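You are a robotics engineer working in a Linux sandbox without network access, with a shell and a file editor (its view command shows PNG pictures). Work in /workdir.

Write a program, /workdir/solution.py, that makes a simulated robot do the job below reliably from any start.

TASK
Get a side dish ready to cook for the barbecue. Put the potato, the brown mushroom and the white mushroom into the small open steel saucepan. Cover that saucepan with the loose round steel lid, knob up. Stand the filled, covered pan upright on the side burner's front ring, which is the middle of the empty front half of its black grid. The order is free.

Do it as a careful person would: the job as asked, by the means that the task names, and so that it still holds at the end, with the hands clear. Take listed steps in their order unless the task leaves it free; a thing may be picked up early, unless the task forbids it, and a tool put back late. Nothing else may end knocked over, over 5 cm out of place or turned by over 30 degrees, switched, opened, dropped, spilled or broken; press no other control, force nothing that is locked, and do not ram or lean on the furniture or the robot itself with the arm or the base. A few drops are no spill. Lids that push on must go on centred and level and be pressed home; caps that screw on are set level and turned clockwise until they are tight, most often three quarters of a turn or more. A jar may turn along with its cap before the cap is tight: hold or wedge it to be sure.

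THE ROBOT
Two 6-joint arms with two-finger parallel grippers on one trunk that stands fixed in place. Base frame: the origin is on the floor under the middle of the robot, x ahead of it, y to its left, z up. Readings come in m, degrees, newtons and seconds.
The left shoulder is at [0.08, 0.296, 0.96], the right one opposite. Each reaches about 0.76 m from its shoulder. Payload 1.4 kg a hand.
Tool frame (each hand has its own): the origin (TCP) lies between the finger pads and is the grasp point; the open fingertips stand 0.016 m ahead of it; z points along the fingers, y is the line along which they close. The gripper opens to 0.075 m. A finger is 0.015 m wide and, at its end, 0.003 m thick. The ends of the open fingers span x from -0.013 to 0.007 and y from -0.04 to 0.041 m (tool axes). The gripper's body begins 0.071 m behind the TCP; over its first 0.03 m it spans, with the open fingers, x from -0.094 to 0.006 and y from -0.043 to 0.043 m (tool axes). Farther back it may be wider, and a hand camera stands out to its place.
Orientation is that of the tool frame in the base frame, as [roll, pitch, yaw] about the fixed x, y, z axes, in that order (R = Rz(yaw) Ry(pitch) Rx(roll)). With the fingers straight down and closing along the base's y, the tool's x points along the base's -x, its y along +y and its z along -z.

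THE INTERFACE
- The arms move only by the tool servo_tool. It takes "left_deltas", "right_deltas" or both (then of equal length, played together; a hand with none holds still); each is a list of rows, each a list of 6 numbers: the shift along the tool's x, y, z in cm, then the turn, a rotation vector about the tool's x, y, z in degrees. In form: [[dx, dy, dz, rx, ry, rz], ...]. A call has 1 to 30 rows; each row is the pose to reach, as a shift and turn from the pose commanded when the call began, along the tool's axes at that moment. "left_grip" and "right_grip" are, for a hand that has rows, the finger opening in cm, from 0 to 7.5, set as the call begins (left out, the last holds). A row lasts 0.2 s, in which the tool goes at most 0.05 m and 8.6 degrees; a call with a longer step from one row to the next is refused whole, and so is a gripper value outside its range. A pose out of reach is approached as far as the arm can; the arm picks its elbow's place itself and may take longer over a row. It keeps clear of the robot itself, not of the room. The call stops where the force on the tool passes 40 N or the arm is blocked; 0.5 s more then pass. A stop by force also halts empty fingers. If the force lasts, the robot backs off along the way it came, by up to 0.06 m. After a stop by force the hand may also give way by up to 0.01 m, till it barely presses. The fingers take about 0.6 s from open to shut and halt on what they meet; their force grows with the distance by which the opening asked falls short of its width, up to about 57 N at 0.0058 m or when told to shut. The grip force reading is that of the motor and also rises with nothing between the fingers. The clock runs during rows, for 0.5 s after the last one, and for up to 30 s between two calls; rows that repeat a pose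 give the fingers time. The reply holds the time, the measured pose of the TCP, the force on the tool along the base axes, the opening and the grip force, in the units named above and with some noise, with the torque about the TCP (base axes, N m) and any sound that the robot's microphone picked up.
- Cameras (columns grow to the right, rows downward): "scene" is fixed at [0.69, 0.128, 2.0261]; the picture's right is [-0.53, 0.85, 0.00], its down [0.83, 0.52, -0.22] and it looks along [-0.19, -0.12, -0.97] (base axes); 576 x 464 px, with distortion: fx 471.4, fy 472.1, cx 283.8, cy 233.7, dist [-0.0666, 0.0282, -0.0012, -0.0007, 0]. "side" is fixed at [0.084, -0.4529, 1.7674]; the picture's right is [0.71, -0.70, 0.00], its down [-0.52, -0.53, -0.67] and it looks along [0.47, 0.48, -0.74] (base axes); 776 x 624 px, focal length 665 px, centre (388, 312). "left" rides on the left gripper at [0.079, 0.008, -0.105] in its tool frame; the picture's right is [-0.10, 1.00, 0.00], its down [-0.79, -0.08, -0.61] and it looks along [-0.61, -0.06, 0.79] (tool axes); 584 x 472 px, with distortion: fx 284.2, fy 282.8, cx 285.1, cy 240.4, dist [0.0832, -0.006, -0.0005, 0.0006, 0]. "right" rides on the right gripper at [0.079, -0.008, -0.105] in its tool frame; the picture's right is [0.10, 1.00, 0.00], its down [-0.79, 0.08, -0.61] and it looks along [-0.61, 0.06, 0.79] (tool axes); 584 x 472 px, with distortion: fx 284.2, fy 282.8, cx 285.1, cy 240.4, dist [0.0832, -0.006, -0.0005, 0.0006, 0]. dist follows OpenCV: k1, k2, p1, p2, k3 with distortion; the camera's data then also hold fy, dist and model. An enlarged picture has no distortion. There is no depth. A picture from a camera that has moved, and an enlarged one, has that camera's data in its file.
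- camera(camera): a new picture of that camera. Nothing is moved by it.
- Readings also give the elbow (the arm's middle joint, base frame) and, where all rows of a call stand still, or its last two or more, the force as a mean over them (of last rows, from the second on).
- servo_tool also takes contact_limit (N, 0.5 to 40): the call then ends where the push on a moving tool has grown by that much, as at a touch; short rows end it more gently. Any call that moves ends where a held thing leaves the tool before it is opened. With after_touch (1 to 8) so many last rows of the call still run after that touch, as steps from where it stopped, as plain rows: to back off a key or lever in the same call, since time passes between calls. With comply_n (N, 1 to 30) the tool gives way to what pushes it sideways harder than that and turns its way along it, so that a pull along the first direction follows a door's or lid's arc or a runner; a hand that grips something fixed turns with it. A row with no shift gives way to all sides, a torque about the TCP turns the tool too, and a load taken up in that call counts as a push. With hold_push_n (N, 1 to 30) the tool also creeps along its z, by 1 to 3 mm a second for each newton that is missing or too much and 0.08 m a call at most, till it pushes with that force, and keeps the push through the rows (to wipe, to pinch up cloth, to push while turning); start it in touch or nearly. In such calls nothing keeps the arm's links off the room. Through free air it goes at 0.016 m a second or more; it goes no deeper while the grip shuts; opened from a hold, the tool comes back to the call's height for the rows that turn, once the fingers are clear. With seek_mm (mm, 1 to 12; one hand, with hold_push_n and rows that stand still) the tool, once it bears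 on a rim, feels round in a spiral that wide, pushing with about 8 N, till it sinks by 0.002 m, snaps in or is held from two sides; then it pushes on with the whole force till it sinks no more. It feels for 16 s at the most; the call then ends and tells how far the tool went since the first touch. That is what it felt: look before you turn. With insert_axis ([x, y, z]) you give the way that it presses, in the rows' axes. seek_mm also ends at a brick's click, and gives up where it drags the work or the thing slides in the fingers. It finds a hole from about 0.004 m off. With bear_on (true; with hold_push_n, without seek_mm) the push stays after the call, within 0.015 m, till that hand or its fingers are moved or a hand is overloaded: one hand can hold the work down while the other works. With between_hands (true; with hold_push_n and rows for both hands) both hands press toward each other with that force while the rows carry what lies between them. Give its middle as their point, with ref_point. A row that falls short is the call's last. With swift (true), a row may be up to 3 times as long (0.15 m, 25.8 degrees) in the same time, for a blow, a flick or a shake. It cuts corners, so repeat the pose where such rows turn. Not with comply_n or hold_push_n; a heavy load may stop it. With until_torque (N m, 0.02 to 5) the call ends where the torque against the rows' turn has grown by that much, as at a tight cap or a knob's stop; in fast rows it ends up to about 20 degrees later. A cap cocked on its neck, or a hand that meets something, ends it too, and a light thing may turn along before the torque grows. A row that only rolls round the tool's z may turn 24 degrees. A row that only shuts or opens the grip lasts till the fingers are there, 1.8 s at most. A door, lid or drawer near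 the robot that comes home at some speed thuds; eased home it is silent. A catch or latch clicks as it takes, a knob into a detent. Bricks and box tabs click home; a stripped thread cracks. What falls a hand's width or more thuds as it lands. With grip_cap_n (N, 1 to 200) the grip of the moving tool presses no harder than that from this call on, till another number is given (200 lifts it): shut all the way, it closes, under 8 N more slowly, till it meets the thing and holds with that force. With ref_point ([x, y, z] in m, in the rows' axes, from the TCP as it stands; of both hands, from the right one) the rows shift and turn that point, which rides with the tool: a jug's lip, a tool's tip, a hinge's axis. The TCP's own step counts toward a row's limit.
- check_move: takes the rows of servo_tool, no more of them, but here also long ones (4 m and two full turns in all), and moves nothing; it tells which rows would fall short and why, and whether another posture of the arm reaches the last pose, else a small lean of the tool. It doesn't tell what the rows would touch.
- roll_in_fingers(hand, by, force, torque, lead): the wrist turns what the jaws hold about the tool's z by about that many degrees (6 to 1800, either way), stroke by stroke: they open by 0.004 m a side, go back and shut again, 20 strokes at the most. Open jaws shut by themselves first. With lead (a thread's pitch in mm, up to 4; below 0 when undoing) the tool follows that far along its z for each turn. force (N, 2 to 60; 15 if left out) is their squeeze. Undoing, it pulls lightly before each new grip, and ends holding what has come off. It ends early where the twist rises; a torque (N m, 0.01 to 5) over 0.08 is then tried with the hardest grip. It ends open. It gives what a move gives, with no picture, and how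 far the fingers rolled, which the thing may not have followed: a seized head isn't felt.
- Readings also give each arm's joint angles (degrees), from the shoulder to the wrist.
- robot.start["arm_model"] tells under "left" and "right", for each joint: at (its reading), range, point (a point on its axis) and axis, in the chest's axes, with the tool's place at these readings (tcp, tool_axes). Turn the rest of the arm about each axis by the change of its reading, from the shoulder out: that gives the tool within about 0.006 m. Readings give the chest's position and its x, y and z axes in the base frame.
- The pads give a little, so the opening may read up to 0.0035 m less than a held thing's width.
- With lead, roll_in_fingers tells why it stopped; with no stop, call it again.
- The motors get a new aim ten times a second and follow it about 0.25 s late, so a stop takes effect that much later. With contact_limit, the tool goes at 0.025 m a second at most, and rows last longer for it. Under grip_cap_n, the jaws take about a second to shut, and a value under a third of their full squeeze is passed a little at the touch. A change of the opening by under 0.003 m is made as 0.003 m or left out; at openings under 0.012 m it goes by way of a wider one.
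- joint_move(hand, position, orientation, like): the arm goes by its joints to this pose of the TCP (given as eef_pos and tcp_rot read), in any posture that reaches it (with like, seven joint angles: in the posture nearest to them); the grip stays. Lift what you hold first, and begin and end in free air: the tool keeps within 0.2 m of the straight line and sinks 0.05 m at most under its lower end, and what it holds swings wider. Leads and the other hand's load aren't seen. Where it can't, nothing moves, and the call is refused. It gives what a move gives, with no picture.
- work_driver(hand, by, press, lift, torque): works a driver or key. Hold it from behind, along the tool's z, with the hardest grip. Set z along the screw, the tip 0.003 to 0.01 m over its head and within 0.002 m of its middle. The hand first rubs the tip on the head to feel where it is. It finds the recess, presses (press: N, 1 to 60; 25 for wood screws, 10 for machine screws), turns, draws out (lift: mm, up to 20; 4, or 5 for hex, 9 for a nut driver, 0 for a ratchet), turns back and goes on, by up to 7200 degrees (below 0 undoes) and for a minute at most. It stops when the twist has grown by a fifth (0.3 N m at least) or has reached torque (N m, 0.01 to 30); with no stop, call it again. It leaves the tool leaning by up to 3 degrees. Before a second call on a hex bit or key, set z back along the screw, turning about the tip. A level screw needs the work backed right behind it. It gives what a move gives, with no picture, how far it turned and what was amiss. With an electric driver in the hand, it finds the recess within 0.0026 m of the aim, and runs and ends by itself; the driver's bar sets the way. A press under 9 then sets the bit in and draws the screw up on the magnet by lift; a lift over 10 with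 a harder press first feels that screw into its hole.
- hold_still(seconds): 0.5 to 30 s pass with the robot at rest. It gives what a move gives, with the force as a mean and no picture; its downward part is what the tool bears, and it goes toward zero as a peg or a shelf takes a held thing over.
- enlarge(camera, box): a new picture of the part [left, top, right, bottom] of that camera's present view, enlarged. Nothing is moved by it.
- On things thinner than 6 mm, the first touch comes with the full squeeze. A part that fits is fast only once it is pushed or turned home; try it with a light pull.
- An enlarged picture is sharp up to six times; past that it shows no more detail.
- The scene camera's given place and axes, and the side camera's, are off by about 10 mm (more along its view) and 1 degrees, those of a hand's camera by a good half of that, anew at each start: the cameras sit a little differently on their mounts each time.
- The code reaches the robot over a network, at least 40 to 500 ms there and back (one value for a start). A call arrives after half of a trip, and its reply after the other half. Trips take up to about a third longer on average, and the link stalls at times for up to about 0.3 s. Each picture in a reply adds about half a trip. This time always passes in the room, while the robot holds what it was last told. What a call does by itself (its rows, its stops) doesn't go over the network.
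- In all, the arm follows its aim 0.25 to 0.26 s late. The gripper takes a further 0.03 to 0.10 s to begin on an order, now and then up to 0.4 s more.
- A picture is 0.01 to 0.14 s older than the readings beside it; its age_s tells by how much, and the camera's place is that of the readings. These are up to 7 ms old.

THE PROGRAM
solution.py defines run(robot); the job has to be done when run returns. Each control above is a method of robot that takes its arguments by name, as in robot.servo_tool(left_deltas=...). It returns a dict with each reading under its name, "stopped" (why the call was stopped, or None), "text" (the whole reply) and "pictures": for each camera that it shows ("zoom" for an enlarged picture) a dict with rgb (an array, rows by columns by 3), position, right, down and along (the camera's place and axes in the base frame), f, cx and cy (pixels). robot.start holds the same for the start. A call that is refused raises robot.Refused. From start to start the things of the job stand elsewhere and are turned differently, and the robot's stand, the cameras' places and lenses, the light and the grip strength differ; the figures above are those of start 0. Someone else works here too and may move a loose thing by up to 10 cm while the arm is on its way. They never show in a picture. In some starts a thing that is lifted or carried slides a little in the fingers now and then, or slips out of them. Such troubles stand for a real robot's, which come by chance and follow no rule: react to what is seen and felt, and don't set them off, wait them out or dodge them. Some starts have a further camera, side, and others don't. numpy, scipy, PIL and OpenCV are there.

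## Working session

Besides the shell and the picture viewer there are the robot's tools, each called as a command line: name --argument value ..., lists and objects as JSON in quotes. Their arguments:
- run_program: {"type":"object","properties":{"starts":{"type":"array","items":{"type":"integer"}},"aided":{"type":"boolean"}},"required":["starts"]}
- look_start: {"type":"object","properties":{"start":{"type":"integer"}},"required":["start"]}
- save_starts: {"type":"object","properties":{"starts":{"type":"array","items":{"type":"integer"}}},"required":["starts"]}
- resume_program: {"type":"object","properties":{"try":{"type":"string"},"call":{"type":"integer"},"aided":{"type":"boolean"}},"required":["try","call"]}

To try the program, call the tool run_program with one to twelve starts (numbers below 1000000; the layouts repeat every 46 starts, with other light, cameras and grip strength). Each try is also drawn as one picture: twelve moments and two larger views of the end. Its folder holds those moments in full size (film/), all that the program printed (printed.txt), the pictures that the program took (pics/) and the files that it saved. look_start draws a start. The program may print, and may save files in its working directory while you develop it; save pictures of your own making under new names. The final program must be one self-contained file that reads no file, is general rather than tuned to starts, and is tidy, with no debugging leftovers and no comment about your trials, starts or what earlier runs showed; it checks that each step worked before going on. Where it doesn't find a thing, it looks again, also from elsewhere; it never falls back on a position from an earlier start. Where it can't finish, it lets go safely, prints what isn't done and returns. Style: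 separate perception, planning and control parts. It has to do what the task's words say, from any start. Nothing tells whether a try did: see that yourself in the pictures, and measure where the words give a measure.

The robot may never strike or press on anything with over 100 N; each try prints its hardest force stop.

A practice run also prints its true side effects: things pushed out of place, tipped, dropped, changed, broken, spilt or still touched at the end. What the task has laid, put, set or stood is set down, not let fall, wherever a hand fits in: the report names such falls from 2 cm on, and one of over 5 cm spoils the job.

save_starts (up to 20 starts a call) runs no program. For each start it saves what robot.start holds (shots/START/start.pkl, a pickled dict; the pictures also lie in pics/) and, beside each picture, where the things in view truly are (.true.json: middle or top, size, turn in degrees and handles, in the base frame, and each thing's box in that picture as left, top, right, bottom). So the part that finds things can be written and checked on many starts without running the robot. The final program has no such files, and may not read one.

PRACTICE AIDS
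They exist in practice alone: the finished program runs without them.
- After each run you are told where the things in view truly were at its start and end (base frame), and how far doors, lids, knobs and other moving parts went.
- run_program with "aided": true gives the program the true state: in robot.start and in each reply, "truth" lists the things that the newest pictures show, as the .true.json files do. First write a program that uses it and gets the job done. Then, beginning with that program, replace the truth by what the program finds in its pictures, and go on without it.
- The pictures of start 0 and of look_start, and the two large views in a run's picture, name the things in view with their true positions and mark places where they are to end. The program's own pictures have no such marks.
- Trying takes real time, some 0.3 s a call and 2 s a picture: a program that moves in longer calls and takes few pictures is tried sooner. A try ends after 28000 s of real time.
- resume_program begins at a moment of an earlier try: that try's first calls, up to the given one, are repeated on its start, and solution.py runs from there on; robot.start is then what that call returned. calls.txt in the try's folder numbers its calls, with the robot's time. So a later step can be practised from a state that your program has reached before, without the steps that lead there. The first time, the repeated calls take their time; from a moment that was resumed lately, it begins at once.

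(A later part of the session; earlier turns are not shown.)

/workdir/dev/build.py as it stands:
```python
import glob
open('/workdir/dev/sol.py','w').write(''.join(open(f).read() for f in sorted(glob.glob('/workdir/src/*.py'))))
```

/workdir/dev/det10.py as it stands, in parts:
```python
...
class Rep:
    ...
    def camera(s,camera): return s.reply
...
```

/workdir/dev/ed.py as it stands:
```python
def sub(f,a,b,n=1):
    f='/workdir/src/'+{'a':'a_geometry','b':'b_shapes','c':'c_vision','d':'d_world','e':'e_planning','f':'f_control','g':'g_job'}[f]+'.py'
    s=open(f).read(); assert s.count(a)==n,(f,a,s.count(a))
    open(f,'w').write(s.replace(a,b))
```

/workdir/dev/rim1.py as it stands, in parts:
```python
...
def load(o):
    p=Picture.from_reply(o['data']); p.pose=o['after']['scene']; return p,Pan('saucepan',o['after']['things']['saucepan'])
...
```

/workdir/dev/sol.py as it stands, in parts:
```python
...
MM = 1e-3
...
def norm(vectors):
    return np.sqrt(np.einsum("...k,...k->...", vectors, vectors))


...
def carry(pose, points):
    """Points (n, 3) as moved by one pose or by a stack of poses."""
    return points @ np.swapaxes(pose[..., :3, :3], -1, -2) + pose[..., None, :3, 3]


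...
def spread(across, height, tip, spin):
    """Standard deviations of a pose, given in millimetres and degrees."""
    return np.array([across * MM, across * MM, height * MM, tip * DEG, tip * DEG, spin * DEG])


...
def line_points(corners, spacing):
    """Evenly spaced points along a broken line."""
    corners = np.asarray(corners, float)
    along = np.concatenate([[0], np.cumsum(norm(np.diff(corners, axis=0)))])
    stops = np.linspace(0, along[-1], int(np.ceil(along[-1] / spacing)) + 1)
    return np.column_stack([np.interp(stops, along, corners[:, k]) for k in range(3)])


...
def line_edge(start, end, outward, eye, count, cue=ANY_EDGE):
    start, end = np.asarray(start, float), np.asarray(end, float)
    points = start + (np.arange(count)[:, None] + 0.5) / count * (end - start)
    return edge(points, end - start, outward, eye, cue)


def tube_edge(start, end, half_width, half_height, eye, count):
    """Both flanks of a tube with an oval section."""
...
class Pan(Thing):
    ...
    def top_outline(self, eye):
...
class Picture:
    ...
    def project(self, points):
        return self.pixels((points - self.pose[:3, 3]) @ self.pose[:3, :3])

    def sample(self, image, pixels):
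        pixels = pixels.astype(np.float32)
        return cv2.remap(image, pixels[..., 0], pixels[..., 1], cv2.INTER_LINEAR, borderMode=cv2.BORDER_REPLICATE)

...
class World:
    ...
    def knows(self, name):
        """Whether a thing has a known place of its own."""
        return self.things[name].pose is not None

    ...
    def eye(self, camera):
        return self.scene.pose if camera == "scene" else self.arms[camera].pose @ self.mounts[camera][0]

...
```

```bash
cd /workdir && cp dev/sol.py dev/sol_v078.py && PYTHONPATH=dev python3 - <<'EOF'
from ed import sub
sub('b', '''        rows = [self.top_outline(eye), tube_edge(0.8 * root + 0.2 * bend, bend, *section, eye, 8),
                tube_edge(bend, end, *section, eye, 10), line_edge(end - [0, 0.007, 0], end + [0, 0.007, 0], end, eye, 4)]
''', '''        rows = [self.top_outline(eye), tube_edge(0.8 * root + 0.2 * bend, bend, *section, eye, 8),
                tube_edge(bend, end, *section, eye, 10),
                line_edge(end - [0, 7 * MM, 0], end + [0, 7 * MM, 0], end, eye, 4)]
''')
sub('b', '''        face = [line_points([[cls.FRONT_RIDGE[0, 0], *back[1:]], back], 22 * MM)[1:-1] for back in outer_back[[2, 3, 5, 6]]]
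''', '''        face = [line_points([[cls.FRONT_RIDGE[0, 0], *back[1:]], back], 22 * MM)[1:-1]
                for back in outer_back[[2, 3, 5, 6]]]
''')
sub('c', '''        angles = [thing.roughness / carry(pose, rows[:, :3])[:, 2] for thing, pose, rows in zip(self.things, poses, outlines)]
''', '''        angles = [thing.roughness / carry(pose, rows[:, :3])[:, 2]
                  for thing, pose, rows in zip(self.things, poses, outlines)]
''')
sub('c', '''            rows, step = np.einsum("nk,nkp->np", normals / norm(normals)[:, None] ** 2, slopes), np.zeros(len(parameters))
            tolerance = 0.4 + reach / 6
''', '''            rows = np.einsum("nk,nkp->np", normals / norm(normals)[:, None] ** 2, slopes)
            step, tolerance = np.zeros(len(parameters)), 0.4 + reach / 6
''')
sub('c', '''    floor, wall = view.sample(view.channels[..., 0], view.project(carry(pan.pose, rings.reshape(-1, 3))).reshape(2, -1, 2))
''', '''    floor, wall = view.sample(view.channels[..., 0], view.project(carry(pan.pose, rings)))
''')
sub('c', '''            spread = drift @ self.covariance @ drift.T
            reach = int(np.clip(3.5 * np.sqrt(spread.diagonal().max()), 6, 120))
            gain = self.covariance @ drift.T @ np.linalg.inv(spread + 0.01 * np.eye(2))
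''', '''            scatter = drift @ self.covariance @ drift.T
            reach = int(np.clip(3.5 * np.sqrt(scatter.diagonal().max()), 6, 120))
            gain = self.covariance @ drift.T @ np.linalg.inv(scatter + 0.01 * np.eye(2))
''')
sub('d', '''        names = [other for other in self.things if self.knows(other) and (
            camera == "scene" if other == "side burner" else other in sought or norm(self[other].position - spot) < 0.2)]
        return''', '''
        def matters(other):
            if other == "side burner":
                return camera == "scene"
            return other in sought or norm(self[other].position - spot) < 0.2

        names = [other for other in self.things if self.knows(other) and matters(other)]
        return''')
sub('e', '''        manner = ((across + 4 * MM) / (6 * MM)) ** 2 + ((ahead + 3 * MM) / (12 * MM)) ** 2 + 0.3 * side ** 2 + pitch ** 2
''', '''        depth = ((across + 4 * MM) / (6 * MM)) ** 2 + ((ahead + 3 * MM) / (12 * MM)) ** 2
        manner = depth + 0.3 * side ** 2 + pitch ** 2
''')
sub('f', '''        except self.robot.Refused:
            self.command = self.joints
''', '''        except self.robot.Refused:
            self.command = self.joints
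''')
EOF
python3 dev/build.py; awk 'length>120{print FILENAME": "FNR": "length}' dev/sol.py
python3 - <<'EOF'
import ast,re,collections
src=open('/workdir/dev/sol.py').read()
tree=ast.parse(src)
defs=collections.Counter(); uses=collections.Counter()
for n in ast.walk(tree):
    if isinstance(n,(ast.FunctionDef,ast.ClassDef)): defs[n.name]+=1
    elif isinstance(n,ast.Name):
        (defs if isinstance(n.ctx,ast.Store) else uses)[n.id]+=1
    elif isinstance(n,ast.Attribute):
        (defs if isinstance(n.ctx,ast.Store) else uses)[n.attr]+=1
print([d for d in defs if uses[d]==0])
# unused locals / args
for f in ast.walk(tree):
    if isinstance(f,ast.FunctionDef):
        st={n.id for n in ast.walk(f) if isinstance(n,ast.Name) and isinstance(n.ctx,ast.Store)}|{a.arg for a in f.args.args}
        ld={n.id for n in ast.walk(f) if isinstance(n,ast.Name) and isinstance(n.ctx,ast.Load)}
        u=st-ld-{'_','self','cls'}
        if u: print(f.name,f.lineno,u)
for m in ['contextlib','copy','functools','itertools','cv2','Rotation']: print(m,uses[m])
EOF
cat dev/wrap.py | head -80
```

```text
['__getitem__', '_']
screen 317 {'eye'}
shows_in 321 {'picture'}
rise 1459 {'goals'}
exits 1462 {'entries'}
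exits 1497 {'releases'}
rest_level 1500 {'goals'}
rest_level 1552 {'goals'}
rest_level 1582 {'goals'}
contextlib 3
copy 4
functools 3
itertools 3
cv2 10
Rotation 8
"""Logging wrapper for development runs: details go to dbg.txt, fit overlays to look_NNN.jpg."""
import sys,pickle,traceback,time; sys.path.insert(0,'/workdir/dev')
import sol
from util import *
DBG=[None]
def dbg(*a):
    if DBG[0] is None: DBG[0]=open('dbg.txt','w')
    print(len(SPY[0].log)-1,*a,file=DBG[0],flush=True)
def say(*a): dbg(*a); print(len(SPY[0].log)-1,*a)
class Spy:
    def __init__(s,robot): s.r=robot; s.start=robot.start; s.Refused=robot.Refused; s.log=[('start',{},robot.start)]; s.truth={}; s.last=dict(robot.start); s.keep(robot.start)
    def keep(s,o):
        if o.get('truth'): s.truth=o['truth']
    def __getattr__(s,name):
        def call(**k):
            o=getattr(s.r,name)(**k); s.log.append((name,k,o)); s.last.update(o); s.keep(o)
            if o.get('stopped'): say('STOP',o['stopped'][:110])
            if name=='servo_tool' and 'out of reach' in o['text']: say('REACH',o['text'][o['text'].find('out of reach')-20:][:150])
            for key in o:
                if 'sound' in key or 'heard' in key: say('SOUND',key,o[key])
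            return o
        return call
OVER=[True]; SPY=[None]; LAST=[None]; STATES={}
_search=sol.OutlineFit.search
def search(self,*a,**k):
    r=_search(self,*a,**k); LAST[0]=(self,r,overlay(self,r) if OVER[0] else None); return r
sol.OutlineFit.search=search
def overlay(f,r):
    im=(255*(f.picture.rgb[...,::-1]/255.)**.8).astype(np.uint8).copy(); im[f.picture.hidden>0]=(im[f.picture.hidden>0]*.7+[50,0,0]).astype(np.uint8)
    im=dots(f.picture,f.linearise(f.mean)[0],col=(0,0,255),im=im)
    return dots(f.picture,f.linearise(r.parameters)[0],im=im)
def patch(cls,name):
    def deco(f):
        old=getattr(cls,name); setattr(cls,name,lambda *a,**k:f(old,*a,**k))
    return deco
SH={'side burner':'G','saucepan':'S','lid':'L','potato':'P','brown mushroom':'B','white mushroom':'W'}
ints=lambda v:','.join('%d'%x for x in np.round(v))
COUNT={}
@patch(sol.World,'match')
def _(old,self,picture,camera,names,*a,**k):
    ref=lambda:self.arms[camera].pose if camera!='scene' else self.eye(camera)
    before={n:inverse(ref())@self[n].pose for n in names}; R=ref()[:3,:3]
    out=old(self,picture,camera,names,*a,**k); f,r,im=LAST[0]; n=len(SPY[0].log)-1; COUNT[n]=COUNT.get(n,-1)+1
    if im is not None: cv2.imwrite('look_%03d%s.jpg'%(n,' abcdefghijklmnop'[COUNT[n]].strip()),im if camera=='scene' else im[::-1,::-1])
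    dbg('  look',camera[0],' '.join('%s%d/%d(%s)'%(SH[m],s*100,c,ints(R@((inverse(ref())@self[m].pose)[:3,3]-before[m][:3,3])/MM)) for m,s,c in zip(names,r.support,r.seen) if c>5),'WEAK '+''.join(SH[n] for n in out if not out[n]) if not all(out.values()) else '')
    return out
@patch(sol.World,'take')
def _(old,self,*a,**k):
    p=old(self,*a,**k); STATES[len(SPY[0].log)-1]=freeze(self); return p
def freeze(W):
    return dict(things={n:t.pose for n,t in W.things.items()},tumbled=[n for n,t in W.things.items() if isinstance(t,TumbledMushroom)],riders=dict(W.riders),cov=W.belief.covariance.copy(),scene=W.scene.pose,mounts=dict(W.mounts),last=dict(W.last_joints),
                arms={h:{k:v for k,v in vars(a).items() if k!='robot'} for h,a in W.arms.items()})
BASE=make_things(); BALLS={n:t.tumbled() for n,t in BASE.items()}
def thaw(W,S):
    for n,p in S['things'].items():
        if n in S.get('tumbled',[]): W.things[n]=BALLS[n].at(p)
        else: W.things[n]=BASE[n].at(p)
    W.riders=dict(S['riders']); W.things['saucepan'].lid=W.things['lid'].at(W.riders['lid']) if 'lid' in W.riders else None
    W.belief.covariance=S['cov'].copy(); W.scene.pose=S['scene']; W.mounts=dict(S['mounts']); W.last_joints=dict(S['last'])
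    for h,a in W.arms.items(): vars(a).update(S['arms'][h])
def truth_line(W):
    T=SPY[0].truth; out=[]
    if not T: return ''
    pan=[t for t in T if t['name']=='small saucepan']
    if not pan: return ''
    y=pan[0]['yaw']*DEG; c=np.array(pan[0]['centre'])-.093*np.array([np.cos(y),np.sin(y),0]); c[2]=pan[0]['foot_top_z'][0]
    for t in T:
        if t['name'] in('potato','mushroom','small saucepan lid'): out.append('%s %s top%d t%d'%({'potato':'P','mushroom':'M'}.get(t['name'],'L'),ints((t['centre']-c)/MM),round((t['foot_top_z'][1]-c[2])/MM),t['tilt']))
        if t['name']=='front ring': out.append('ring %s'%ints((t['top']-c)/MM))
    return 'pan %s y%d | '%(ints(c/MM),pan[0]['yaw'])+' | '.join(out)
@patch(sol.Job,'survey')
def _(old,self):
    old(self); W=self.world; pan=W['saucepan']
    dbg('SURVEY est  pan %s y%d | '%(ints(pan.position/MM),heading(pan.pose)/DEG)+' | '.join('%s %s'%(SH[n],ints((W[n].position-pan.position)/MM)) for n in W.things if n not in('saucepan','side burner') and n not in W.unknown()),'| ring',ints((W['side burner'].ring-pan.position)/MM))
    dbg('SURVEY true',truth_line(W))
@patch(sol.Worker,'recover')
def _(old,self):
    dbg('RECOVER'); old(self)
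@patch(sol,'fit_place')
def _(old,pic,thing,*a,**k):
```

```bash
cd /workdir && ls runs | tail -15; sed -n 192,204p runs/078_start215/calls.txt | cut -c1-260; awk '$1>=185' runs/078_start215/dbg.txt | grep -v -E "replan|way |fingers|settle|cand" | head -70 | cut -c1-200; sed -n 80,200p dev/wrap.py
```

```text
077_start168
077_start169
077_start170
078_start169
078_start171
078_start172
078_start173
078_start185
078_start191
078_start195
078_start206
078_start207
078_start208
078_start215
078_start216
192 544.3 s camera
193 547.3 s servo_tool
194 548.8 s servo_tool
195 550.3 s servo_tool
196 550.7 s camera
197 552.7 s servo_tool
198 553.2 s camera
199 558.9 s servo_tool
200 560.0 s joint_move
201 562.4 s hold_still
202 563.9 s servo_tool
203 570.4 s servo_tool
204 571.5 s joint_move
185   look r L93/78(6,7,-2) 
186   look s L89/86(0,0,0) 
189   look r L89/67(0,1,1) 
190   look s L91/63(0,0,0) 
192   look r L90/63(0,-3,0) 
196   look r L76/52(0,0,0) 
198   look r L76/38(0,0,0) 
199 STOP stopped in row 16 (right hand): the held thing left the tool; the commanded pose is now the measured one
200 Trouble: the right arm was stopped.
200 RECOVER
201 LETGO L fall 58
205   look s G81/108(0,0,0) S62/101(0,0,0) L0/85(0,0,0) WEAK L
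205   look s G81/108(0,0,0) S62/101(1,-1,0) 
205   look s L79/86(1,-45,0) 
206   look s G76/99(0,0,0) S63/101(-1,1,0) 
206 SURVEY est  pan 488,336,948 y-162 | L 139,-503,-28 | P 20,-4,30 | B -22,28,25 | W -34,-21,25 | ring 2,-9,0
206 SURVEY true pan 495,343,948 y-164 | M -24,27,24 top66 t57 | M -33,-25,40 top73 t23 | P 17,-3,30 top57 t0 | L 142,-503,-9 top11 t0 | ring -2,-11,0
206 PLAN r L ForOtherHand 0
206   row -7,52,1 -2,1 [ 0.    0.02  0.01  0.51  0.04 -5.18  0.    0.  ]
209   look r L87/76(1,1,-1) 
210   look s L92/83(1,0,0) 
214   look r L89/68(-1,2,1) 
215   look s L85/62(0,0,0) 
218   look r L83/61(0,-2,0) 
220   look r L77/55(0,1,0) 
222   look r L75/40(0,0,0) 
223 STOP stopped in row 10 (right hand): the held thing left the tool; the commanded pose is now the measured one
224 Trouble: the right arm was stopped.
224 RECOVER
225 LETGO L fall 50
229   look s G79/108(0,0,0) S61/102(0,0,0) L8/85(0,0,0) WEAK L
229   look s G79/108(0,0,0) S61/102(1,0,0) 
229   look s L79/85(6,-52,0) 
230   look s G76/100(0,0,0) S66/100(-1,0,0) 
230 SURVEY est  pan 487,337,948 y-162 | L 127,-471,-28 | P 20,-4,30 | B -22,28,25 | W -34,-21,25 | ring 2,-9,0
230 SURVEY true pan 495,343,948 y-164 | M -24,27,24 top66 t57 | M -33,-25,40 top73 t23 | P 17,-3,30 top57 t0 | L 129,-471,-9 top11 t0 | ring -2,-11,0
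230 PLAN l L OnPan 10
230   row -45,60,26 0,8 [ 0.3   0.07  0.04 -5.77  0.    0.05]
230 SLIDE -61,71,90,1 0.1
234   look l L84/62(7,1,4) 
235   look s L93/86(0,0,0) 
240   look l L83/60(6,1,2) 
241   look s L91/78(0,0,0) 
244   look l L81/56(2,-1,2) 
246   look l L77/54(2,0,1) 
254   look s G82/108(0,0,0) S63/104(1,0,0) L79/85(6,-7,0) 
255   look s G77/100(0,0,0) S65/100(-1,0,0) 
255 SURVEY est  pan 488,336,948 y-162 | L 74,-432,-28 | P 20,-4,30 | B -22,28,25 | W -33,-21,25 | ring 2,-9,0
255 SURVEY true pan 495,343,948 y-164 | M -24,27,24 top66 t57 | M -33,-25,40 top73 t23 | P 17,-3,30 top57 t0 | L 74,-432,-9 top11 t0 | ring -2,-11,0
255 PLAN l L OnPan 0
255   row -27,52,0 -3,1 [0.   0.07 0.   0.45 0.   0.01]
258   look l L78/77(-8,4,-7) 
259   look s L90/85(0,0,0) 
264   look l L91/68(5,1,3) 
265   look s L86/66(0,0,0) 
267   look l L77/64(2,0,2) 
271   look l L68/55(2,-2,3) 
276   look l L76/39(0,0,0) 
279   look l S86/23(-11,-13,-7) L62/38(-1,1,0) 
280   look s G81/86(0,0,0) S76/69(0,0,0) L84/46(-6,7,2) 
283   look l S82/23(0,0,0) L54/36(0,0,0) WEAK L
283   look l S81/23(-1,0,0) 
283   look l L61/38(0,0,0) WEAK L
283   look l L53/36(0,0,0) 
284   look s G81/88(0,0,0) S85/63(0,0,0) L90/48(-1,1,1) 
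286   look l S82/31(0,0,0) L52/36(0,0,0) WEAK L
286   look l S82/30(-2,0,-2) 
286   look l L72/39(5,-4,-1) 
287   look s G81/89(0,0,0) S81/57(0,0,0) L96/47(-5,2,3) 
289   look l S91/14(1,0,1) L77/39(1,-1,0) 
def _(old,pic,thing,*a,**k):
    out=old(pic,thing,*a,**k); dbg('   cand',SH[thing.name],'%.2f'%out[0],ints(out[1].position/MM),'y%d'%(heading(out[1].pose)/DEG)); return out
@patch(sol.Job,'best_transfer')
def _(old,self,*a):
    cost,row,t=out=old(self,*a); say('PLAN',t.pick.hand[0],SH[t.pick.name],type(t.place).__name__,'%.0f'%cost); dbg('  row',ints(row[:3]/DEG),ints(row[3:5]/MM),row[5:].round(3)); return out
@patch(sol.Worker,'slide')
def _(old,self,f,row): say('SLIDE',ints(row/DEG),'%.1f'%f.cost(row[None])[0]); old(self,f,row)
@patch(sol.Worker,'let_go')
def _(old,self,level):
    t=self.world[self.arm.load]; dbg('LETGO',SH[t.name],'fall %.0f'%((t.position[2]-level)/MM)); old(self,level)
sol.print=lambda *a:say(*a)
@patch(sol,'replan')
def _(old,f,row):
    out=old(f,row); dbg('  replan %.1f'%out[0]); return out
@patch(sol,'plan_way')
def _(old,*a,**k):
    out=old(*a,**k); dbg('  way %.1f'%out[0]); return out
@patch(sol.Arm,'set_fingers')
def _(old,self,*a,**k):
    old(self,*a,**k); dbg('  fingers',a,'->',self.opening)
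@patch(sol.Arm,'settle')
def _(old,self,pose,*a,**k):
    e0=change_between(self.pose,pose); old(self,pose,*a,**k); dbg('  settle',ints(e0/U6),'->',ints(change_between(self.pose,pose)/U6))
def guarded(robot,body):
    SPY[0]=spy=Spy(robot); t0=time.process_time()
    try: body(spy)
    except Exception: traceback.print_exc(file=sys.stdout)
    finally:
        print('cpu',round(time.process_time()-t0),'clock',spy.last['clock'],'calls',len(spy.log)); pickle.dump(spy.log,open('log.pkl','wb')); pickle.dump(STATES,open('states.pkl','wb'))
def snap(spy,name,cam,point,half=.16):
    pic=Picture.from_reply(spy.start['pictures'][cam]); u=pic.project(np.array([point]))[0]; h=half*pic.focal[0]/norm(point-pic.pose[:3,3])
    box=[int(max(0,u[0]-h)),int(max(0,u[1]-h)),int(min(pic.size[0],u[0]+h)),int(min(pic.size[1],u[1]+h))]
    cv2.imwrite('snap_%03d_%s.jpg'%(len(spy.log),name),spy.enlarge(camera=cam,box=box)['pictures']['zoom']['rgb'][...,::-1])
def resumed(robot,run,call):
    """A job in the state that an earlier run had at its last look up to that call."""
    L=pickle.load(open('/workdir/runs/%s/log.pkl'%run,'rb')); ST=pickle.load(open('/workdir/runs/%s/states.pkl'%run,'rb'))
    robot.start=L[0][2]; job=Job(robot); thaw(job.world,ST[max(k for k in ST if k<=call)])
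    for w in job.workers.values(): w.awake=w.at_rest=True
    for a in job.world.arms.values():
        a.note(robot.hold_still(seconds=.5))
    return job
def true_of(robot,name):
    return np.array([t['centre'] for t in robot.truth if t['name']==name][0])
```

```bash
cd /workdir && cat > solution.py <<'EOF'
import pickle, numpy as np
def run(robot):
    L=pickle.load(open('/workdir/runs/078_start215/log.pkl','rb'))
    name,k,o=L[199]
    rows=k['right_deltas']
    print(len(rows), {a:b for a,b in k.items() if a!='right_deltas'})
    print(np.round(rows,1)[:20:2])
    r=robot.servo_tool(right_deltas=rows[:7]); print(r['stopped'], r['right_gripper_width'], r['right_grip_force'], r['clock'])
    for i in range(5):
        r=robot.hold_still(seconds=3); 
        p=robot.camera(camera='right')
        print(r['stopped'], r['right_gripper_width'], r['right_grip_force'], r['clock'], [(t['centre'],t['tilt']) for t in p['truth'] if 'lid' in t['name'] and 'sauce' in t['name']])
EOF
```

```text
(no output)
```

resume_program --try "078_start215" --call 198 --aided true

```text
start 215: the program ran to its end; ended at 579 s after 11 calls; force stops 0; side effects: saucepan lid is still touched; picture: runs/079_start215/film.png
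truly, at the start (base frame, m): mushroom middle [0.453, 0.082, 0.942], turned -45.0 degrees; small saucepan middle [0.406, -0.049, 0.986], turned -167.0 degrees; mushroom middle [0.531, 0.1, 0.942], turned -45.0 degrees; potato middle [0.521, -0.169, 0.946], turned -45.0 degrees; small saucepan lid middle [0.665, -0.294, 0.939], turned -96.0 degrees; front ring top [0.493, 0.333, 0.948], turned -77.0 degrees; side burner igniter button middle [0.319, 0.318, 0.828], slid to -0.0 (shut 0.0, open 0.005); front ring knob middle [0.292, 0.375, 0.761], turned to 0.0 degrees (shut 0.0, open 180.0); rear ring knob middle [0.32, 0.254, 0.766], turned to 0.0 degrees (shut 0.0, open 180.0); pan support middle [0.661, 0.382, 0.911], turned -77.0 degrees
truly, at the end (base frame, m): mushroom middle [0.471, 0.37, 0.972], turned 73.0 degrees; small saucepan middle [0.406, 0.317, 1.014], turned -164.0 degrees; mushroom middle [0.462, 0.318, 0.988], turned -47.0 degrees; potato middle [0.512, 0.34, 0.978], turned 76.0 degrees; small saucepan lid middle [0.659, -0.277, 0.966], turned -95.0 degrees; front ring top [0.493, 0.332, 0.948], turned -77.0 degrees; side burner igniter button middle [0.319, 0.318, 0.828], slid to -0.0 (shut 0.0, open 0.005); rear ring knob middle [0.32, 0.254, 0.766], turned to 0.0 degrees (shut 0.0, open 180.0); front ring knob middle [0.292, 0.375, 0.761], turned to 0.0 degrees (shut 0.0, open 180.0); pan support middle [0.661, 0.382, 0.911], turned -77.0 degrees
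truly, parts that move: side burner igniter button slides from 0 (shut) to 5 (open) mm: -0 at the start, -0 to -0 on the way, -0 at the end; front ring knob turns from 0 (shut) to 180 (open) degrees: 0 at the start, 0 to 0 on the way, 0 at the end; rear ring knob turns from 0 (shut) to 180 (open) degrees: 0 at the start, 0 to 0 on the way, 0 at the end; side burner drip tray slides from 0 (shut) to 360 (open) mm: 0 at the start, 0 to 0 on the way, 0 at the end
28 {}
[[ -0.2   0.1  -0.1  -0.1  -0.3   0.1]
 [ -1.4   0.4  -0.5  -0.6  -2.2   1. ]
 [ -3.4   0.5  -2.1  -0.8  -3.    1.3]
 [ -3.7   2.5  -3.9  -1.4  -2.5   1.2]
 [ -2.4   6.1  -5.3  -2.5  -1.7   1. ]
 [ -0.9   9.5  -6.9  -3.5  -1.1   0.6]
 [  0.7  12.8  -8.7  -4.5  -0.5   0.2]
 [  2.4  15.9 -10.7  -5.6  -0.1  -0.3]
 [  4.1  18.8 -12.9  -6.6   0.2  -0.8]
 [  6.   21.4 -15.3  -7.6   0.4  -1.4]]
None 0.0266 56.4 555.8
None 0.0266 56.2 559.8 [([0.658, -0.278, 0.964], 1)]
None 0.0266 55.8 564.2 [([0.658, -0.278, 0.965], 1)]
None 0.0266 56.2 568.8 [([0.658, -0.277, 0.965], 1)]
None 0.0266 55.9 573.3 [([0.659, -0.277, 0.966], 1)]
None 0.0266 55.9 577.8 [([0.659, -0.277, 0.966], 1)]
```

```bash
cd /workdir && python3 dev/build.py && cp dev/sol.py solution.py && cp dev/sol.py dev/sol_v080.py && python3 -c "import solution; print('ok')" && awk 'length>120' solution.py | wc -l && grep -n -i -E "truth|open\(|pickle|workdir|debug|TODO|trial run|start [0-9]" solution.py; diff <(cat dev/sol_v078.py) solution.py | head -80
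```

```text
ok
0
471c471,472
<                 tube_edge(bend, end, *section, eye, 10), line_edge(end - [0, 0.007, 0], end + [0, 0.007, 0], end, eye, 4)]
---
>                 tube_edge(bend, end, *section, eye, 10),
>                 line_edge(end - [0, 7 * MM, 0], end + [0, 7 * MM, 0], end, eye, 4)]
590c591,592
<         face = [line_points([[cls.FRONT_RIDGE[0, 0], *back[1:]], back], 22 * MM)[1:-1] for back in outer_back[[2, 3, 5, 6]]]
---
>         face = [line_points([[cls.FRONT_RIDGE[0, 0], *back[1:]], back], 22 * MM)[1:-1]
>                 for back in outer_back[[2, 3, 5, 6]]]
805c807,808
<         angles = [thing.roughness / carry(pose, rows[:, :3])[:, 2] for thing, pose, rows in zip(self.things, poses, outlines)]
---
>         angles = [thing.roughness / carry(pose, rows[:, :3])[:, 2]
>                   for thing, pose, rows in zip(self.things, poses, outlines)]
820,821c823,824
<             rows, step = np.einsum("nk,nkp->np", normals / norm(normals)[:, None] ** 2, slopes), np.zeros(len(parameters))
<             tolerance = 0.4 + reach / 6
---
>             rows = np.einsum("nk,nkp->np", normals / norm(normals)[:, None] ** 2, slopes)
>             step, tolerance = np.zeros(len(parameters)), 0.4 + reach / 6
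845,847c848,850
<             spread = drift @ self.covariance @ drift.T
<             reach = int(np.clip(3.5 * np.sqrt(spread.diagonal().max()), 6, 120))
<             gain = self.covariance @ drift.T @ np.linalg.inv(spread + 0.01 * np.eye(2))
---
>             scatter = drift @ self.covariance @ drift.T
>             reach = int(np.clip(3.5 * np.sqrt(scatter.diagonal().max()), 6, 120))
>             gain = self.covariance @ drift.T @ np.linalg.inv(scatter + 0.01 * np.eye(2))
927c930
<     floor, wall = view.sample(view.channels[..., 0], view.project(carry(pan.pose, rings.reshape(-1, 3))).reshape(2, -1, 2))
---
>     floor, wall = view.sample(view.channels[..., 0], view.project(carry(pan.pose, rings)))
1216,1217c1219,1225
<         names = [other for other in self.things if self.knows(other) and (
<             camera == "scene" if other == "side burner" else other in sought or norm(self[other].position - spot) < 0.2)]
---
> 
>         def matters(other):
>             if other == "side burner":
>                 return camera == "scene"
>             return other in sought or norm(self[other].position - spot) < 0.2
> 
>         names = [other for other in self.things if self.knows(other) and matters(other)]
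1423c1431,1432
<         manner = ((across + 4 * MM) / (6 * MM)) ** 2 + ((ahead + 3 * MM) / (12 * MM)) ** 2 + 0.3 * side ** 2 + pitch ** 2
---
>         depth = ((across + 4 * MM) / (6 * MM)) ** 2 + ((ahead + 3 * MM) / (12 * MM)) ** 2
>         manner = depth + 0.3 * side ** 2 + pitch ** 2
```

run_program --starts '[36,37,38,39,40,41,42,43,44,45]' --aided false

```text
start 36: the program ran to its end; ended at 552 s after 300 calls; force stops 0; side effects: none; picture: runs/080_start36/film.png
truly, at the start (base frame, m): mushroom middle [0.524, 0.153, 0.942], turned -45.0 degrees; small saucepan middle [0.477, 0.022, 0.986], turned -167.0 degrees; mushroom middle [0.602, 0.171, 0.942], turned -45.0 degrees; potato middle [0.675, -0.087, 0.946], turned 80.0 degrees; small saucepan lid middle [0.772, -0.197, 0.939], turned 141.0 degrees; front ring top [0.563, 0.403, 0.948], turned -77.0 degrees; rear ring knob middle [0.39, 0.325, 0.766], turned to 0.0 degrees (shut 0.0, open 180.0); front ring knob middle [0.362, 0.446, 0.761], turned to 0.0 degrees (shut 0.0, open 180.0); side burner drip tray middle [0.568, 0.415, 0.65], slid to 0.0 (shut 0.0, open 0.36)
truly, at the end (base frame, m): mushroom middle [0.525, 0.407, 0.995], turned -50.0 degrees; small saucepan middle [0.477, 0.384, 1.014], turned -165.0 degrees; mushroom middle [0.546, 0.443, 0.972], turned -59.0 degrees; potato middle [0.579, 0.406, 0.978], turned 59.0 degrees; small saucepan lid middle [0.562, 0.407, 1.054], turned 144.0 degrees; front ring top [0.563, 0.403, 0.948], turned -77.0 degrees; rear ring knob middle [0.39, 0.325, 0.766], turned to 0.0 degrees (shut 0.0, open 180.0); front ring knob middle [0.362, 0.446, 0.761], turned to 0.0 degrees (shut 0.0, open 180.0)
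truly, parts that move: rear ring knob turns from 0 (shut) to 180 (open) degrees: 0 at the start, 0 to 0 on the way, 0 at the end; front ring knob turns from 0 (shut) to 180 (open) degrees: 0 at the start, 0 to 0 on the way, 0 at the end; side burner drip tray slides from 0 (shut) to 360 (open) mm: 0 at the start, 0 to 0 on the way, 0 at the end; side burner igniter button slides from 0 (shut) to 5 (open) mm: -0 at the start, -0 to -0 on the way, -0 at the end
Done: the filled and covered saucepan stands on the front ring.

start 37: the program ran to its end; ended at 269 s after 134 calls; force stops 0; side effects: none; picture: runs/080_start37/film.png
truly, at the start (base frame, m): mushroom middle [0.559, 0.047, 0.942], turned -45.0 degrees; small saucepan middle [0.512, -0.084, 0.986], turned -167.0 degrees; mushroom middle [0.637, 0.065, 0.942], turned -45.0 degrees; potato middle [0.751, -0.165, 0.946], turned -111.0 degrees; small saucepan lid middle [0.832, -0.315, 0.939], turned 78.0 degrees; front ring top [0.599, 0.297, 0.948], turned -77.0 degrees; side burner igniter button middle [0.425, 0.283, 0.828], slid to -0.0 (shut 0.0, open 0.005); front ring knob middle [0.398, 0.34, 0.761], turned to 0.0 degrees (shut 0.0, open 180.0); rear ring knob middle [0.426, 0.219, 0.766], turned to 0.0 degrees (shut 0.0, open 180.0); side burner drip tray middle [0.604, 0.309, 0.65], slid to 0.0 (shut 0.0, open 0.36); right igniter button middle [0.204, 0.703, 0.822], slid to -0.0 (shut 0.0, open 0.005)
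truly, at the end (base frame, m): mushroom middle [0.559, 0.047, 0.942], turned -45.0 degrees; small saucepan middle [0.512, -0.084, 0.986], turned -167.0 degrees; mushroom middle [0.637, 0.065, 0.942], turned -45.0 degrees; potato middle [0.751, -0.165, 0.946], turned -111.0 degrees; small saucepan lid middle [0.832, -0.315, 0.939], turned 78.0 degrees; front ring top [0.599, 0.297, 0.948], turned -77.0 degrees; side burner igniter button middle [0.425, 0.283, 0.828], slid to -0.0 (shut 0.0, open 0.005); rear ring knob middle [0.426, 0.219, 0.766], turned to 0.0 degrees (shut 0.0, open 180.0); front ring knob middle [0.398, 0.34, 0.761], turned to 0.0 degrees (shut 0.0, open 180.0)
truly, parts that move: side burner igniter button slides from 0 (shut) to 5 (open) mm: -0 at the start, -0 to -0 on the way, -0 at the end; front ring knob turns from 0 (shut) to 180 (open) degrees: 0 at the start, 0 to 0 on the way, 0 at the end; rear ring knob turns from 0 (shut) to 180 (open) degrees: 0 at the start, 0 to 0 on the way, 0 at the end; side burner drip tray slides from 0 (shut) to 360 (open) mm: 0 at the start, 0 to 0 on the way, 0 at the end; right igniter button slides from 0 (shut) to 5 (open) mm: -0 at the start, -0 to -0 on the way, -0 at the end
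Trouble: not found: lid.
Trouble: not found: lid.
Trouble: not found: lid.
Trouble: not found: lid.
Trouble: not found: lid.
Trouble: not found: lid.
Not done: the potato is not in the saucepan.
Not done: the brown mushroom is not in the saucepan.
Not done: the white mushroom is not in the saucepan.
Not done: the saucepan is not on the front ring.
Not done: the lid is not on the saucepan.

start 38: the program ran to its end; ended at 463 s after 273 calls; force stops 0; side effects: none; picture: runs/080_start38/film.png
truly, at the start (base frame, m): mushroom middle [0.453, 0.082, 0.942], turned -45.0 degrees; small saucepan middle [0.406, -0.049, 0.986], turned -167.0 degrees; mushroom middle [0.531, 0.1, 0.942], turned -45.0 degrees; potato middle [0.521, -0.169, 0.946], turned -45.0 degrees; small saucepan lid middle [0.664, -0.315, 0.939], turned 142.0 degrees; front ring top [0.493, 0.333, 0.948], turned -77.0 degrees; side burner igniter button middle [0.319, 0.318, 0.828], slid to -0.0 (shut 0.0, open 0.005); front ring knob middle [0.292, 0.375, 0.761], turned to 0.0 degrees (shut 0.0, open 180.0); rear ring knob middle [0.32, 0.254, 0.766], turned to 0.0 degrees (shut 0.0, open 180.0); pan support middle [0.661, 0.382, 0.911], turned -77.0 degrees
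truly, at the end (base frame, m): mushroom middle [0.489, 0.296, 0.972], turned -72.0 degrees; small saucepan middle [0.404, 0.313, 1.014], turned -166.0 degrees; mushroom middle [0.456, 0.333, 0.972], turned -43.0 degrees; potato middle [0.516, 0.348, 0.978], turned 113.0 degrees; small saucepan lid middle [0.492, 0.334, 1.054], turned 176.0 degrees; front ring top [0.493, 0.333, 0.948], turned -77.0 degrees; rear ring knob middle [0.32, 0.254, 0.766], turned to 0.0 degrees (shut 0.0, open 180.0); front ring knob middle [0.292, 0.375, 0.761], turned to 0.0 degrees (shut 0.0, open 180.0); pan support middle [0.661, 0.382, 0.911], turned -77.0 degrees
truly, parts that move: side burner igniter button slides from 0 (shut) to 5 (open) mm: -0 at the start, -0 to -0 on the way, -0 at the end; front ring knob turns from 0 (shut) to 180 (open) degrees: 0 at the start, 0 to 0 on the way, 0 at the end; rear ring knob turns from 0 (shut) to 180 (open) degrees: 0 at the start, 0 to 0 on the way, 0 at the end; side burner drip tray slides from 0 (shut) to 360 (open) mm: 0 at the start, 0 to 0 on the way, 0 at the end
Done: the filled and covered saucepan stands on the front ring.

start 39: the program ran to its end; ended at 625 s after 285 calls; force stops 0; side effects: none; picture: runs/080_start39/film.png
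truly, at the start (base frame, m): mushroom middle [0.453, 0.082, 0.942], turned -45.0 degrees; small saucepan middle [0.406, -0.049, 0.986], turned -167.0 degrees; mushroom middle [0.531, 0.1, 0.942], turned -45.0 degrees; potato middle [0.564, -0.226, 0.946], turned -135.0 degrees; small saucepan lid middle [0.675, -0.381, 0.939], turned -11.0 degrees; front ring top [0.493, 0.333, 0.948], turned -77.0 degrees; side burner igniter button middle [0.319, 0.318, 0.828], slid to -0.0 (shut 0.0, open 0.005); front ring knob middle [0.292, 0.375, 0.761], turned to 0.0 degrees (shut 0.0, open 180.0); rear ring knob middle [0.32, 0.254, 0.766], turned to 0.0 degrees (shut 0.0, open 180.0); pan support middle [0.661, 0.382, 0.911], turned -77.0 degrees
truly, at the end (base frame, m): mushroom middle [0.454, 0.316, 0.993], turned -22.0 degrees; small saucepan middle [0.406, 0.309, 1.014], turned -162.0 degrees; mushroom middle [0.496, 0.299, 0.972], turned -49.0 degrees; potato middle [0.506, 0.347, 0.978], turned 166.0 degrees; small saucepan lid middle [0.492, 0.337, 1.054], turned 5.0 degrees; front ring top [0.493, 0.332, 0.948], turned -77.0 degrees; rear ring knob middle [0.32, 0.254, 0.766], turned to 0.0 degrees (shut 0.0, open 180.0); front ring knob middle [0.292, 0.375, 0.761], turned to 0.0 degrees (shut 0.0, open 180.0); pan support middle [0.661, 0.382, 0.911], turned -77.0 degrees
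truly, parts that move: side burner igniter button slides from 0 (shut) to 5 (open) mm: -0 at the start, -0 to -0 on the way, -0 at the end; front ring knob turns from 0 (shut) to 180 (open) degrees: 0 at the start, 0 to 0 on the way, 0 at the end; rear ring knob turns from 0 (shut) to 180 (open) degrees: 0 at the start, 0 to 0 on the way, 0 at the end; side burner drip tray slides from 0 (shut) to 360 (open) mm: 0 at the start, 0 to 0 on the way, 0 at the end
Done: the filled and covered saucepan stands on the front ring.

start 40: the program ran to its end; ended at 770 s after 363 calls; force stops 0; side effects: none; picture: runs/080_start40/film.png
truly, at the start (base frame, m): mushroom middle [0.524, 0.082, 0.942], turned -45.0 degrees; small saucepan middle [0.477, -0.049, 0.986], turned -167.0 degrees; mushroom middle [0.602, 0.1, 0.942], turned -45.0 degrees; potato middle [0.592, -0.169, 0.946], turned -45.0 degrees; small saucepan lid middle [0.684, -0.311, 0.939], turned -29.0 degrees; front ring top [0.563, 0.333, 0.948], turned -77.0 degrees; side burner igniter button middle [0.39, 0.318, 0.828], slid to -0.0 (shut 0.0, open 0.005); rear ring knob middle [0.39, 0.254, 0.766], turned to 0.0 degrees (shut 0.0, open 180.0); front ring knob middle [0.362, 0.375, 0.761], turned to 0.0 degrees (shut 0.0, open 180.0); side burner drip tray middle [0.568, 0.344, 0.65], slid to 0.0 (shut 0.0, open 0.36); pan support middle [0.732, 0.382, 0.911], turned -77.0 degrees
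truly, at the end (base frame, m): mushroom middle [0.553, 0.368, 0.974], turned 40.0 degrees; small saucepan middle [0.48, 0.292, 1.014], turned -153.0 degrees; mushroom middle [0.541, 0.299, 0.973], turned -38.0 degrees; potato middle [0.59, 0.331, 0.978], turned 82.0 degrees; small saucepan lid middle [0.562, 0.332, 1.054], turned -4.0 degrees; front ring top [0.563, 0.332, 0.948], turned -77.0 degrees; side burner igniter button middle [0.39, 0.318, 0.828], slid to -0.0 (shut 0.0, open 0.005); rear ring knob middle [0.39, 0.254, 0.766], turned to 0.0 degrees (shut 0.0, open 180.0); front ring knob middle [0.362, 0.375, 0.761], turned to 0.0 degrees (shut 0.0, open 180.0)
truly, parts that move: side burner igniter button slides from 0 (shut) to 5 (open) mm: -0 at the start, -0 to -0 on the way, -0 at the end; rear ring knob turns from 0 (shut) to 180 (open) degrees: 0 at the start, 0 to 0 on the way, 0 at the end; front ring knob turns from 0 (shut) to 180 (open) degrees: 0 at the start, 0 to 0 on the way, 0 at the end; side burner drip tray slides from 0 (shut) to 360 (open) mm: 0 at the start, 0 to 0 on the way, 0 at the end
Done: the filled and covered saucepan stands on the front ring.

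start 41: the program ran to its end; ended at 509 s after 267 calls; force stops 0; side effects: none; picture: runs/080_start41/film.png
truly, at the start (base frame, m): mushroom middle [0.453, 0.153, 0.942], turned -45.0 degrees; small saucepan middle [0.406, 0.022, 0.986], turned -167.0 degrees; mushroom middle [0.531, 0.171, 0.942], turned -45.0 degrees; potato middle [0.59, -0.083, 0.946], turned -137.0 degrees; small saucepan lid middle [0.636, -0.245, 0.939], turned 156.0 degrees; front ring top [0.493, 0.403, 0.948], turned -77.0 degrees; side burner igniter button middle [0.319, 0.389, 0.828], slid to -0.0 (shut 0.0, open 0.005); front ring knob middle [0.292, 0.446, 0.761], turned to 0.0 degrees (shut 0.0, open 180.0); rear ring knob middle [0.32, 0.325, 0.766], turned to 0.0 degrees (shut 0.0, open 180.0); pan support middle [0.661, 0.452, 0.911], turned -77.0 degrees
truly, at the end (base frame, m): mushroom middle [0.473, 0.441, 0.972], turned -36.0 degrees; small saucepan middle [0.405, 0.375, 1.014], turned -161.0 degrees; mushroom middle [0.453, 0.392, 0.972], turned -18.0 degrees; potato middle [0.516, 0.397, 0.978], turned -104.0 degrees; small saucepan lid middle [0.493, 0.404, 1.054], turned -180.0 degrees; front ring top [0.493, 0.403, 0.948], turned -77.0 degrees; rear ring knob middle [0.32, 0.325, 0.766], turned to 0.0 degrees (shut 0.0, open 180.0); front ring knob middle [0.292, 0.446, 0.761], turned to 0.0 degrees (shut 0.0, open 180.0); pan support middle [0.661, 0.452, 0.911], turned -77.0 degrees
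truly, parts that move: side burner igniter button slides from 0 (shut) to 5 (open) mm: -0 at the start, -0 to -0 on the way, -0 at the end; front ring knob turns from 0 (shut) to 180 (open) degrees: 0 at the start, 0 to 0 on the way, 0 at the end; rear ring knob turns from 0 (shut) to 180 (open) degrees: 0 at the start, 0 to 0 on the way, 0 at the end; side burner drip tray slides from 0 (shut) to 360 (open) mm: 0 at the start, 0 to 0 on the way, 0 at the end
Done: the filled and covered saucepan stands on the front ring.

start 42: the program ran to its end; ended at 560 s after 290 calls; force stops 0; side effects: none; picture: runs/080_start42/film.png
truly, at the start (base frame, m): mushroom middle [0.453, 0.082, 0.942], turned -45.0 degrees; small saucepan middle [0.406, -0.049, 0.986], turned -167.0 degrees; mushroom middle [0.531, 0.1, 0.942], turned -45.0 degrees; potato middle [0.565, -0.204, 0.946], turned -156.0 degrees; small saucepan lid middle [0.633, -0.367, 0.939], turned 118.0 degrees; front ring top [0.493, 0.333, 0.948], turned -77.0 degrees; side burner igniter button middle [0.319, 0.318, 0.828], slid to -0.0 (shut 0.0, open 0.005); front ring knob middle [0.292, 0.375, 0.761], turned to 0.0 degrees (shut 0.0, open 180.0); rear ring knob middle [0.32, 0.254, 0.766], turned to 0.0 degrees (shut 0.0, open 180.0); pan support middle [0.661, 0.382, 0.911], turned -77.0 degrees
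truly, at the end (base frame, m): mushroom middle [0.458, 0.307, 0.974], turned -53.0 degrees; small saucepan middle [0.403, 0.304, 1.014], turned -164.0 degrees; mushroom middle [0.465, 0.352, 0.972], turned -15.0 degrees; potato middle [0.516, 0.327, 0.978], turned -108.0 degrees; small saucepan lid middle [0.492, 0.33, 1.054], turned 100.0 degrees; front ring top [0.493, 0.332, 0.948], turned -77.0 degrees; side burner igniter button middle [0.319, 0.318, 0.828], slid to -0.0 (shut 0.0, open 0.005); rear ring knob middle [0.32, 0.254, 0.766], turned to 0.0 degrees (shut 0.0, open 180.0); front ring knob middle [0.292, 0.375, 0.761], turned to 0.0 degrees (shut 0.0, open 180.0); pan support middle [0.661, 0.382, 0.911], turned -77.0 degrees
truly, parts that move: side burner igniter button slides from 0 (shut) to 5 (open) mm: -0 at the start, -0 to -0 on the way, -0 at the end; front ring knob turns from 0 (shut) to 180 (open) degrees: 0 at the start, 0 to 0 on the way, 0 at the end; rear ring knob turns from 0 (shut) to 180 (open) degrees: 0 at the start, 0 to 0 on the way, 0 at the end; side burner drip tray slides from 0 (shut) to 360 (open) mm: 0 at the start, 0 to 0 on the way, 0 at the end
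Done: the filled and covered saucepan stands on the front ring.

start 43: the program ran to its end; ended at 546 s after 277 calls; force stops 0; side effects: none; picture: runs/080_start43/film.png
truly, at the start (base frame, m): mushroom middle [0.453, 0.082, 0.942], turned -45.0 degrees; small saucepan middle [0.406, -0.049, 0.986], turned -167.0 degrees; mushroom middle [0.531, 0.1, 0.942], turned -45.0 degrees; potato middle [0.521, -0.169, 0.946], turned -45.0 degrees; small saucepan lid middle [0.672, -0.269, 0.939], turned 71.0 degrees; front ring top [0.493, 0.333, 0.948], turned -77.0 degrees; side burner igniter button middle [0.319, 0.318, 0.828], slid to -0.0 (shut 0.0, open 0.005); front ring knob middle [0.292, 0.375, 0.761], turned to 0.0 degrees (shut 0.0, open 180.0); rear ring knob middle [0.32, 0.254, 0.766], turned to 0.0 degrees (shut 0.0, open 180.0); right igniter button middle [0.098, 0.738, 0.822], slid to -0.0 (shut 0.0, open 0.005); pan support middle [0.661, 0.382, 0.911], turned -77.0 degrees
truly, at the end (base frame, m): mushroom middle [0.513, 0.299, 0.972], turned -53.0 degrees; small saucepan middle [0.404, 0.311, 1.014], turned -165.0 degrees; mushroom middle [0.464, 0.313, 0.972], turned -47.0 degrees; potato middle [0.507, 0.354, 0.978], turned -2.0 degrees; small saucepan lid middle [0.491, 0.334, 1.054], turned 109.0 degrees; front ring top [0.493, 0.333, 0.948], turned -77.0 degrees; side burner igniter button middle [0.319, 0.318, 0.828], slid to -0.0 (shut 0.0, open 0.005); rear ring knob middle [0.32, 0.254, 0.766], turned to 0.0 degrees (shut 0.0, open 180.0); front ring knob middle [0.292, 0.375, 0.761], turned to 0.0 degrees (shut 0.0, open 180.0); pan support middle [0.661, 0.382, 0.911], turned -77.0 degrees
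truly, parts that move: side burner igniter button slides from 0 (shut) to 5 (open) mm: -0 at the start, -0 to -0 on the way, -0 at the end; front ring knob turns from 0 (shut) to 180 (open) degrees: 0 at the start, 0 to 0 on the way, 0 at the end; rear ring knob turns from 0 (shut) to 180 (open) degrees: 0 at the start, 0 to 0 on the way, 0 at the end; right igniter button slides from 0 (shut) to 5 (open) mm: -0 at the start, -0 to -0 on the way, -0 at the end; side burner drip tray slides from 0 (shut) to 360 (open) mm: 0 at the start, 0 to 0 on the way, 0 at the end
Done: the filled and covered saucepan stands on the front ring.

start 44: the program ran to its end; ended at 495 s after 270 calls; force stops 0; side effects: none; picture: runs/080_start44/film.png
truly, at the start (base frame, m): mushroom middle [0.453, 0.082, 0.942], turned -45.0 degrees; small saucepan middle [0.406, -0.049, 0.986], turned -167.0 degrees; mushroom middle [0.531, 0.1, 0.942], turned -45.0 degrees; potato middle [0.521, -0.169, 0.946], turned -45.0 degrees; small saucepan lid middle [0.646, -0.385, 0.939], turned -72.0 degrees; front ring top [0.493, 0.333, 0.948], turned -77.0 degrees; side burner igniter button middle [0.319, 0.318, 0.828], slid to -0.0 (shut 0.0, open 0.005); front ring knob middle [0.292, 0.375, 0.761], turned to 0.0 degrees (shut 0.0, open 180.0); rear ring knob middle [0.32, 0.254, 0.766], turned to 0.0 degrees (shut 0.0, open 180.0); pan support middle [0.661, 0.382, 0.911], turned -77.0 degrees; right rear burner knob middle [0.044, 0.772, 0.762], turned to 0.0 degrees (shut 0.0, open 180.0)
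truly, at the end (base frame, m): mushroom middle [0.468, 0.298, 0.973], turned 41.0 degrees; small saucepan middle [0.483, 0.245, 1.014], turned -94.0 degrees; mushroom middle [0.523, 0.322, 0.972], turned 17.0 degrees; potato middle [0.489, 0.362, 0.978], turned 35.0 degrees; small saucepan lid middle [0.49, 0.335, 1.054], turned -78.0 degrees; front ring top [0.493, 0.333, 0.948], turned -77.0 degrees; side burner igniter button middle [0.319, 0.318, 0.828], slid to -0.0 (shut 0.0, open 0.005); rear ring knob middle [0.32, 0.254, 0.766], turned to 0.0 degrees (shut 0.0, open 180.0); front ring knob middle [0.292, 0.375, 0.761], turned to 0.0 degrees (shut 0.0, open 180.0); pan support middle [0.661, 0.382, 0.911], turned -77.0 degrees
truly, parts that move: side burner igniter button slides from 0 (shut) to 5 (open) mm: -0 at the start, -0 to -0 on the way, -0 at the end; front ring knob turns from 0 (shut) to 180 (open) degrees: 0 at the start, 0 to 0 on the way, 0 at the end; rear ring knob turns from 0 (shut) to 180 (open) degrees: 0 at the start, 0 to 0 on the way, 0 at the end; right rear burner knob turns from 0 (shut) to 180 (open) degrees: 0 at the start, 0 to 0 on the way, 0 at the end; side burner drip tray slides from 0 (shut) to 360 (open) mm: 0 at the start, 0 to 0 on the way, 0 at the end
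Done: the filled and covered saucepan stands on the front ring.

start 45: the program ran to its end; ended at 484 s after 277 calls; force stops 0; side effects: none; picture: runs/080_start45/film.png
truly, at the start (base frame, m): mushroom middle [0.453, 0.082, 0.942], turned -45.0 degrees; small saucepan middle [0.406, -0.049, 0.986], turned -167.0 degrees; mushroom middle [0.531, 0.1, 0.942], turned -45.0 degrees; potato middle [0.521, -0.169, 0.946], turned -45.0 degrees; small saucepan lid middle [0.646, -0.262, 0.939], turned -30.0 degrees; front ring top [0.493, 0.333, 0.948], turned -77.0 degrees; side burner igniter button middle [0.319, 0.318, 0.828], slid to -0.0 (shut 0.0, open 0.005); front ring knob middle [0.292, 0.375, 0.761], turned to 0.0 degrees (shut 0.0, open 180.0); rear ring knob middle [0.32, 0.254, 0.766], turned to 0.0 degrees (shut 0.0, open 180.0); pan support middle [0.661, 0.382, 0.911], turned -77.0 degrees
truly, at the end (base frame, m): mushroom middle [0.509, 0.299, 0.972], turned -42.0 degrees; small saucepan middle [0.403, 0.311, 1.014], turned -165.0 degrees; mushroom middle [0.466, 0.306, 0.972], turned -54.0 degrees; potato middle [0.503, 0.351, 0.978], turned -16.0 degrees; small saucepan lid middle [0.491, 0.335, 1.054], turned 5.0 degrees; front ring top [0.493, 0.333, 0.948], turned -77.0 degrees; rear ring knob middle [0.32, 0.254, 0.766], turned to 0.0 degrees (shut 0.0, open 180.0); front ring knob middle [0.292, 0.375, 0.761], turned to 0.0 degrees (shut 0.0, open 180.0); pan support middle [0.661, 0.382, 0.911], turned -77.0 degrees
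truly, parts that move: side burner igniter button slides from 0 (shut) to 5 (open) mm: -0 at the start, -0 to -0 on the way, -0 at the end; front ring knob turns from 0 (shut) to 180 (open) degrees: 0 at the start, 0 to 0 on the way, 0 at the end; rear ring knob turns from 0 (shut) to 180 (open) degrees: 0 at the start, 0 to 0 on the way, 0 at the end; side burner drip tray slides from 0 (shut) to 360 (open) mm: 0 at the start, 0 to 0 on the way, 0 at the end
Done: the filled and covered saucepan stands on the front ring.
```

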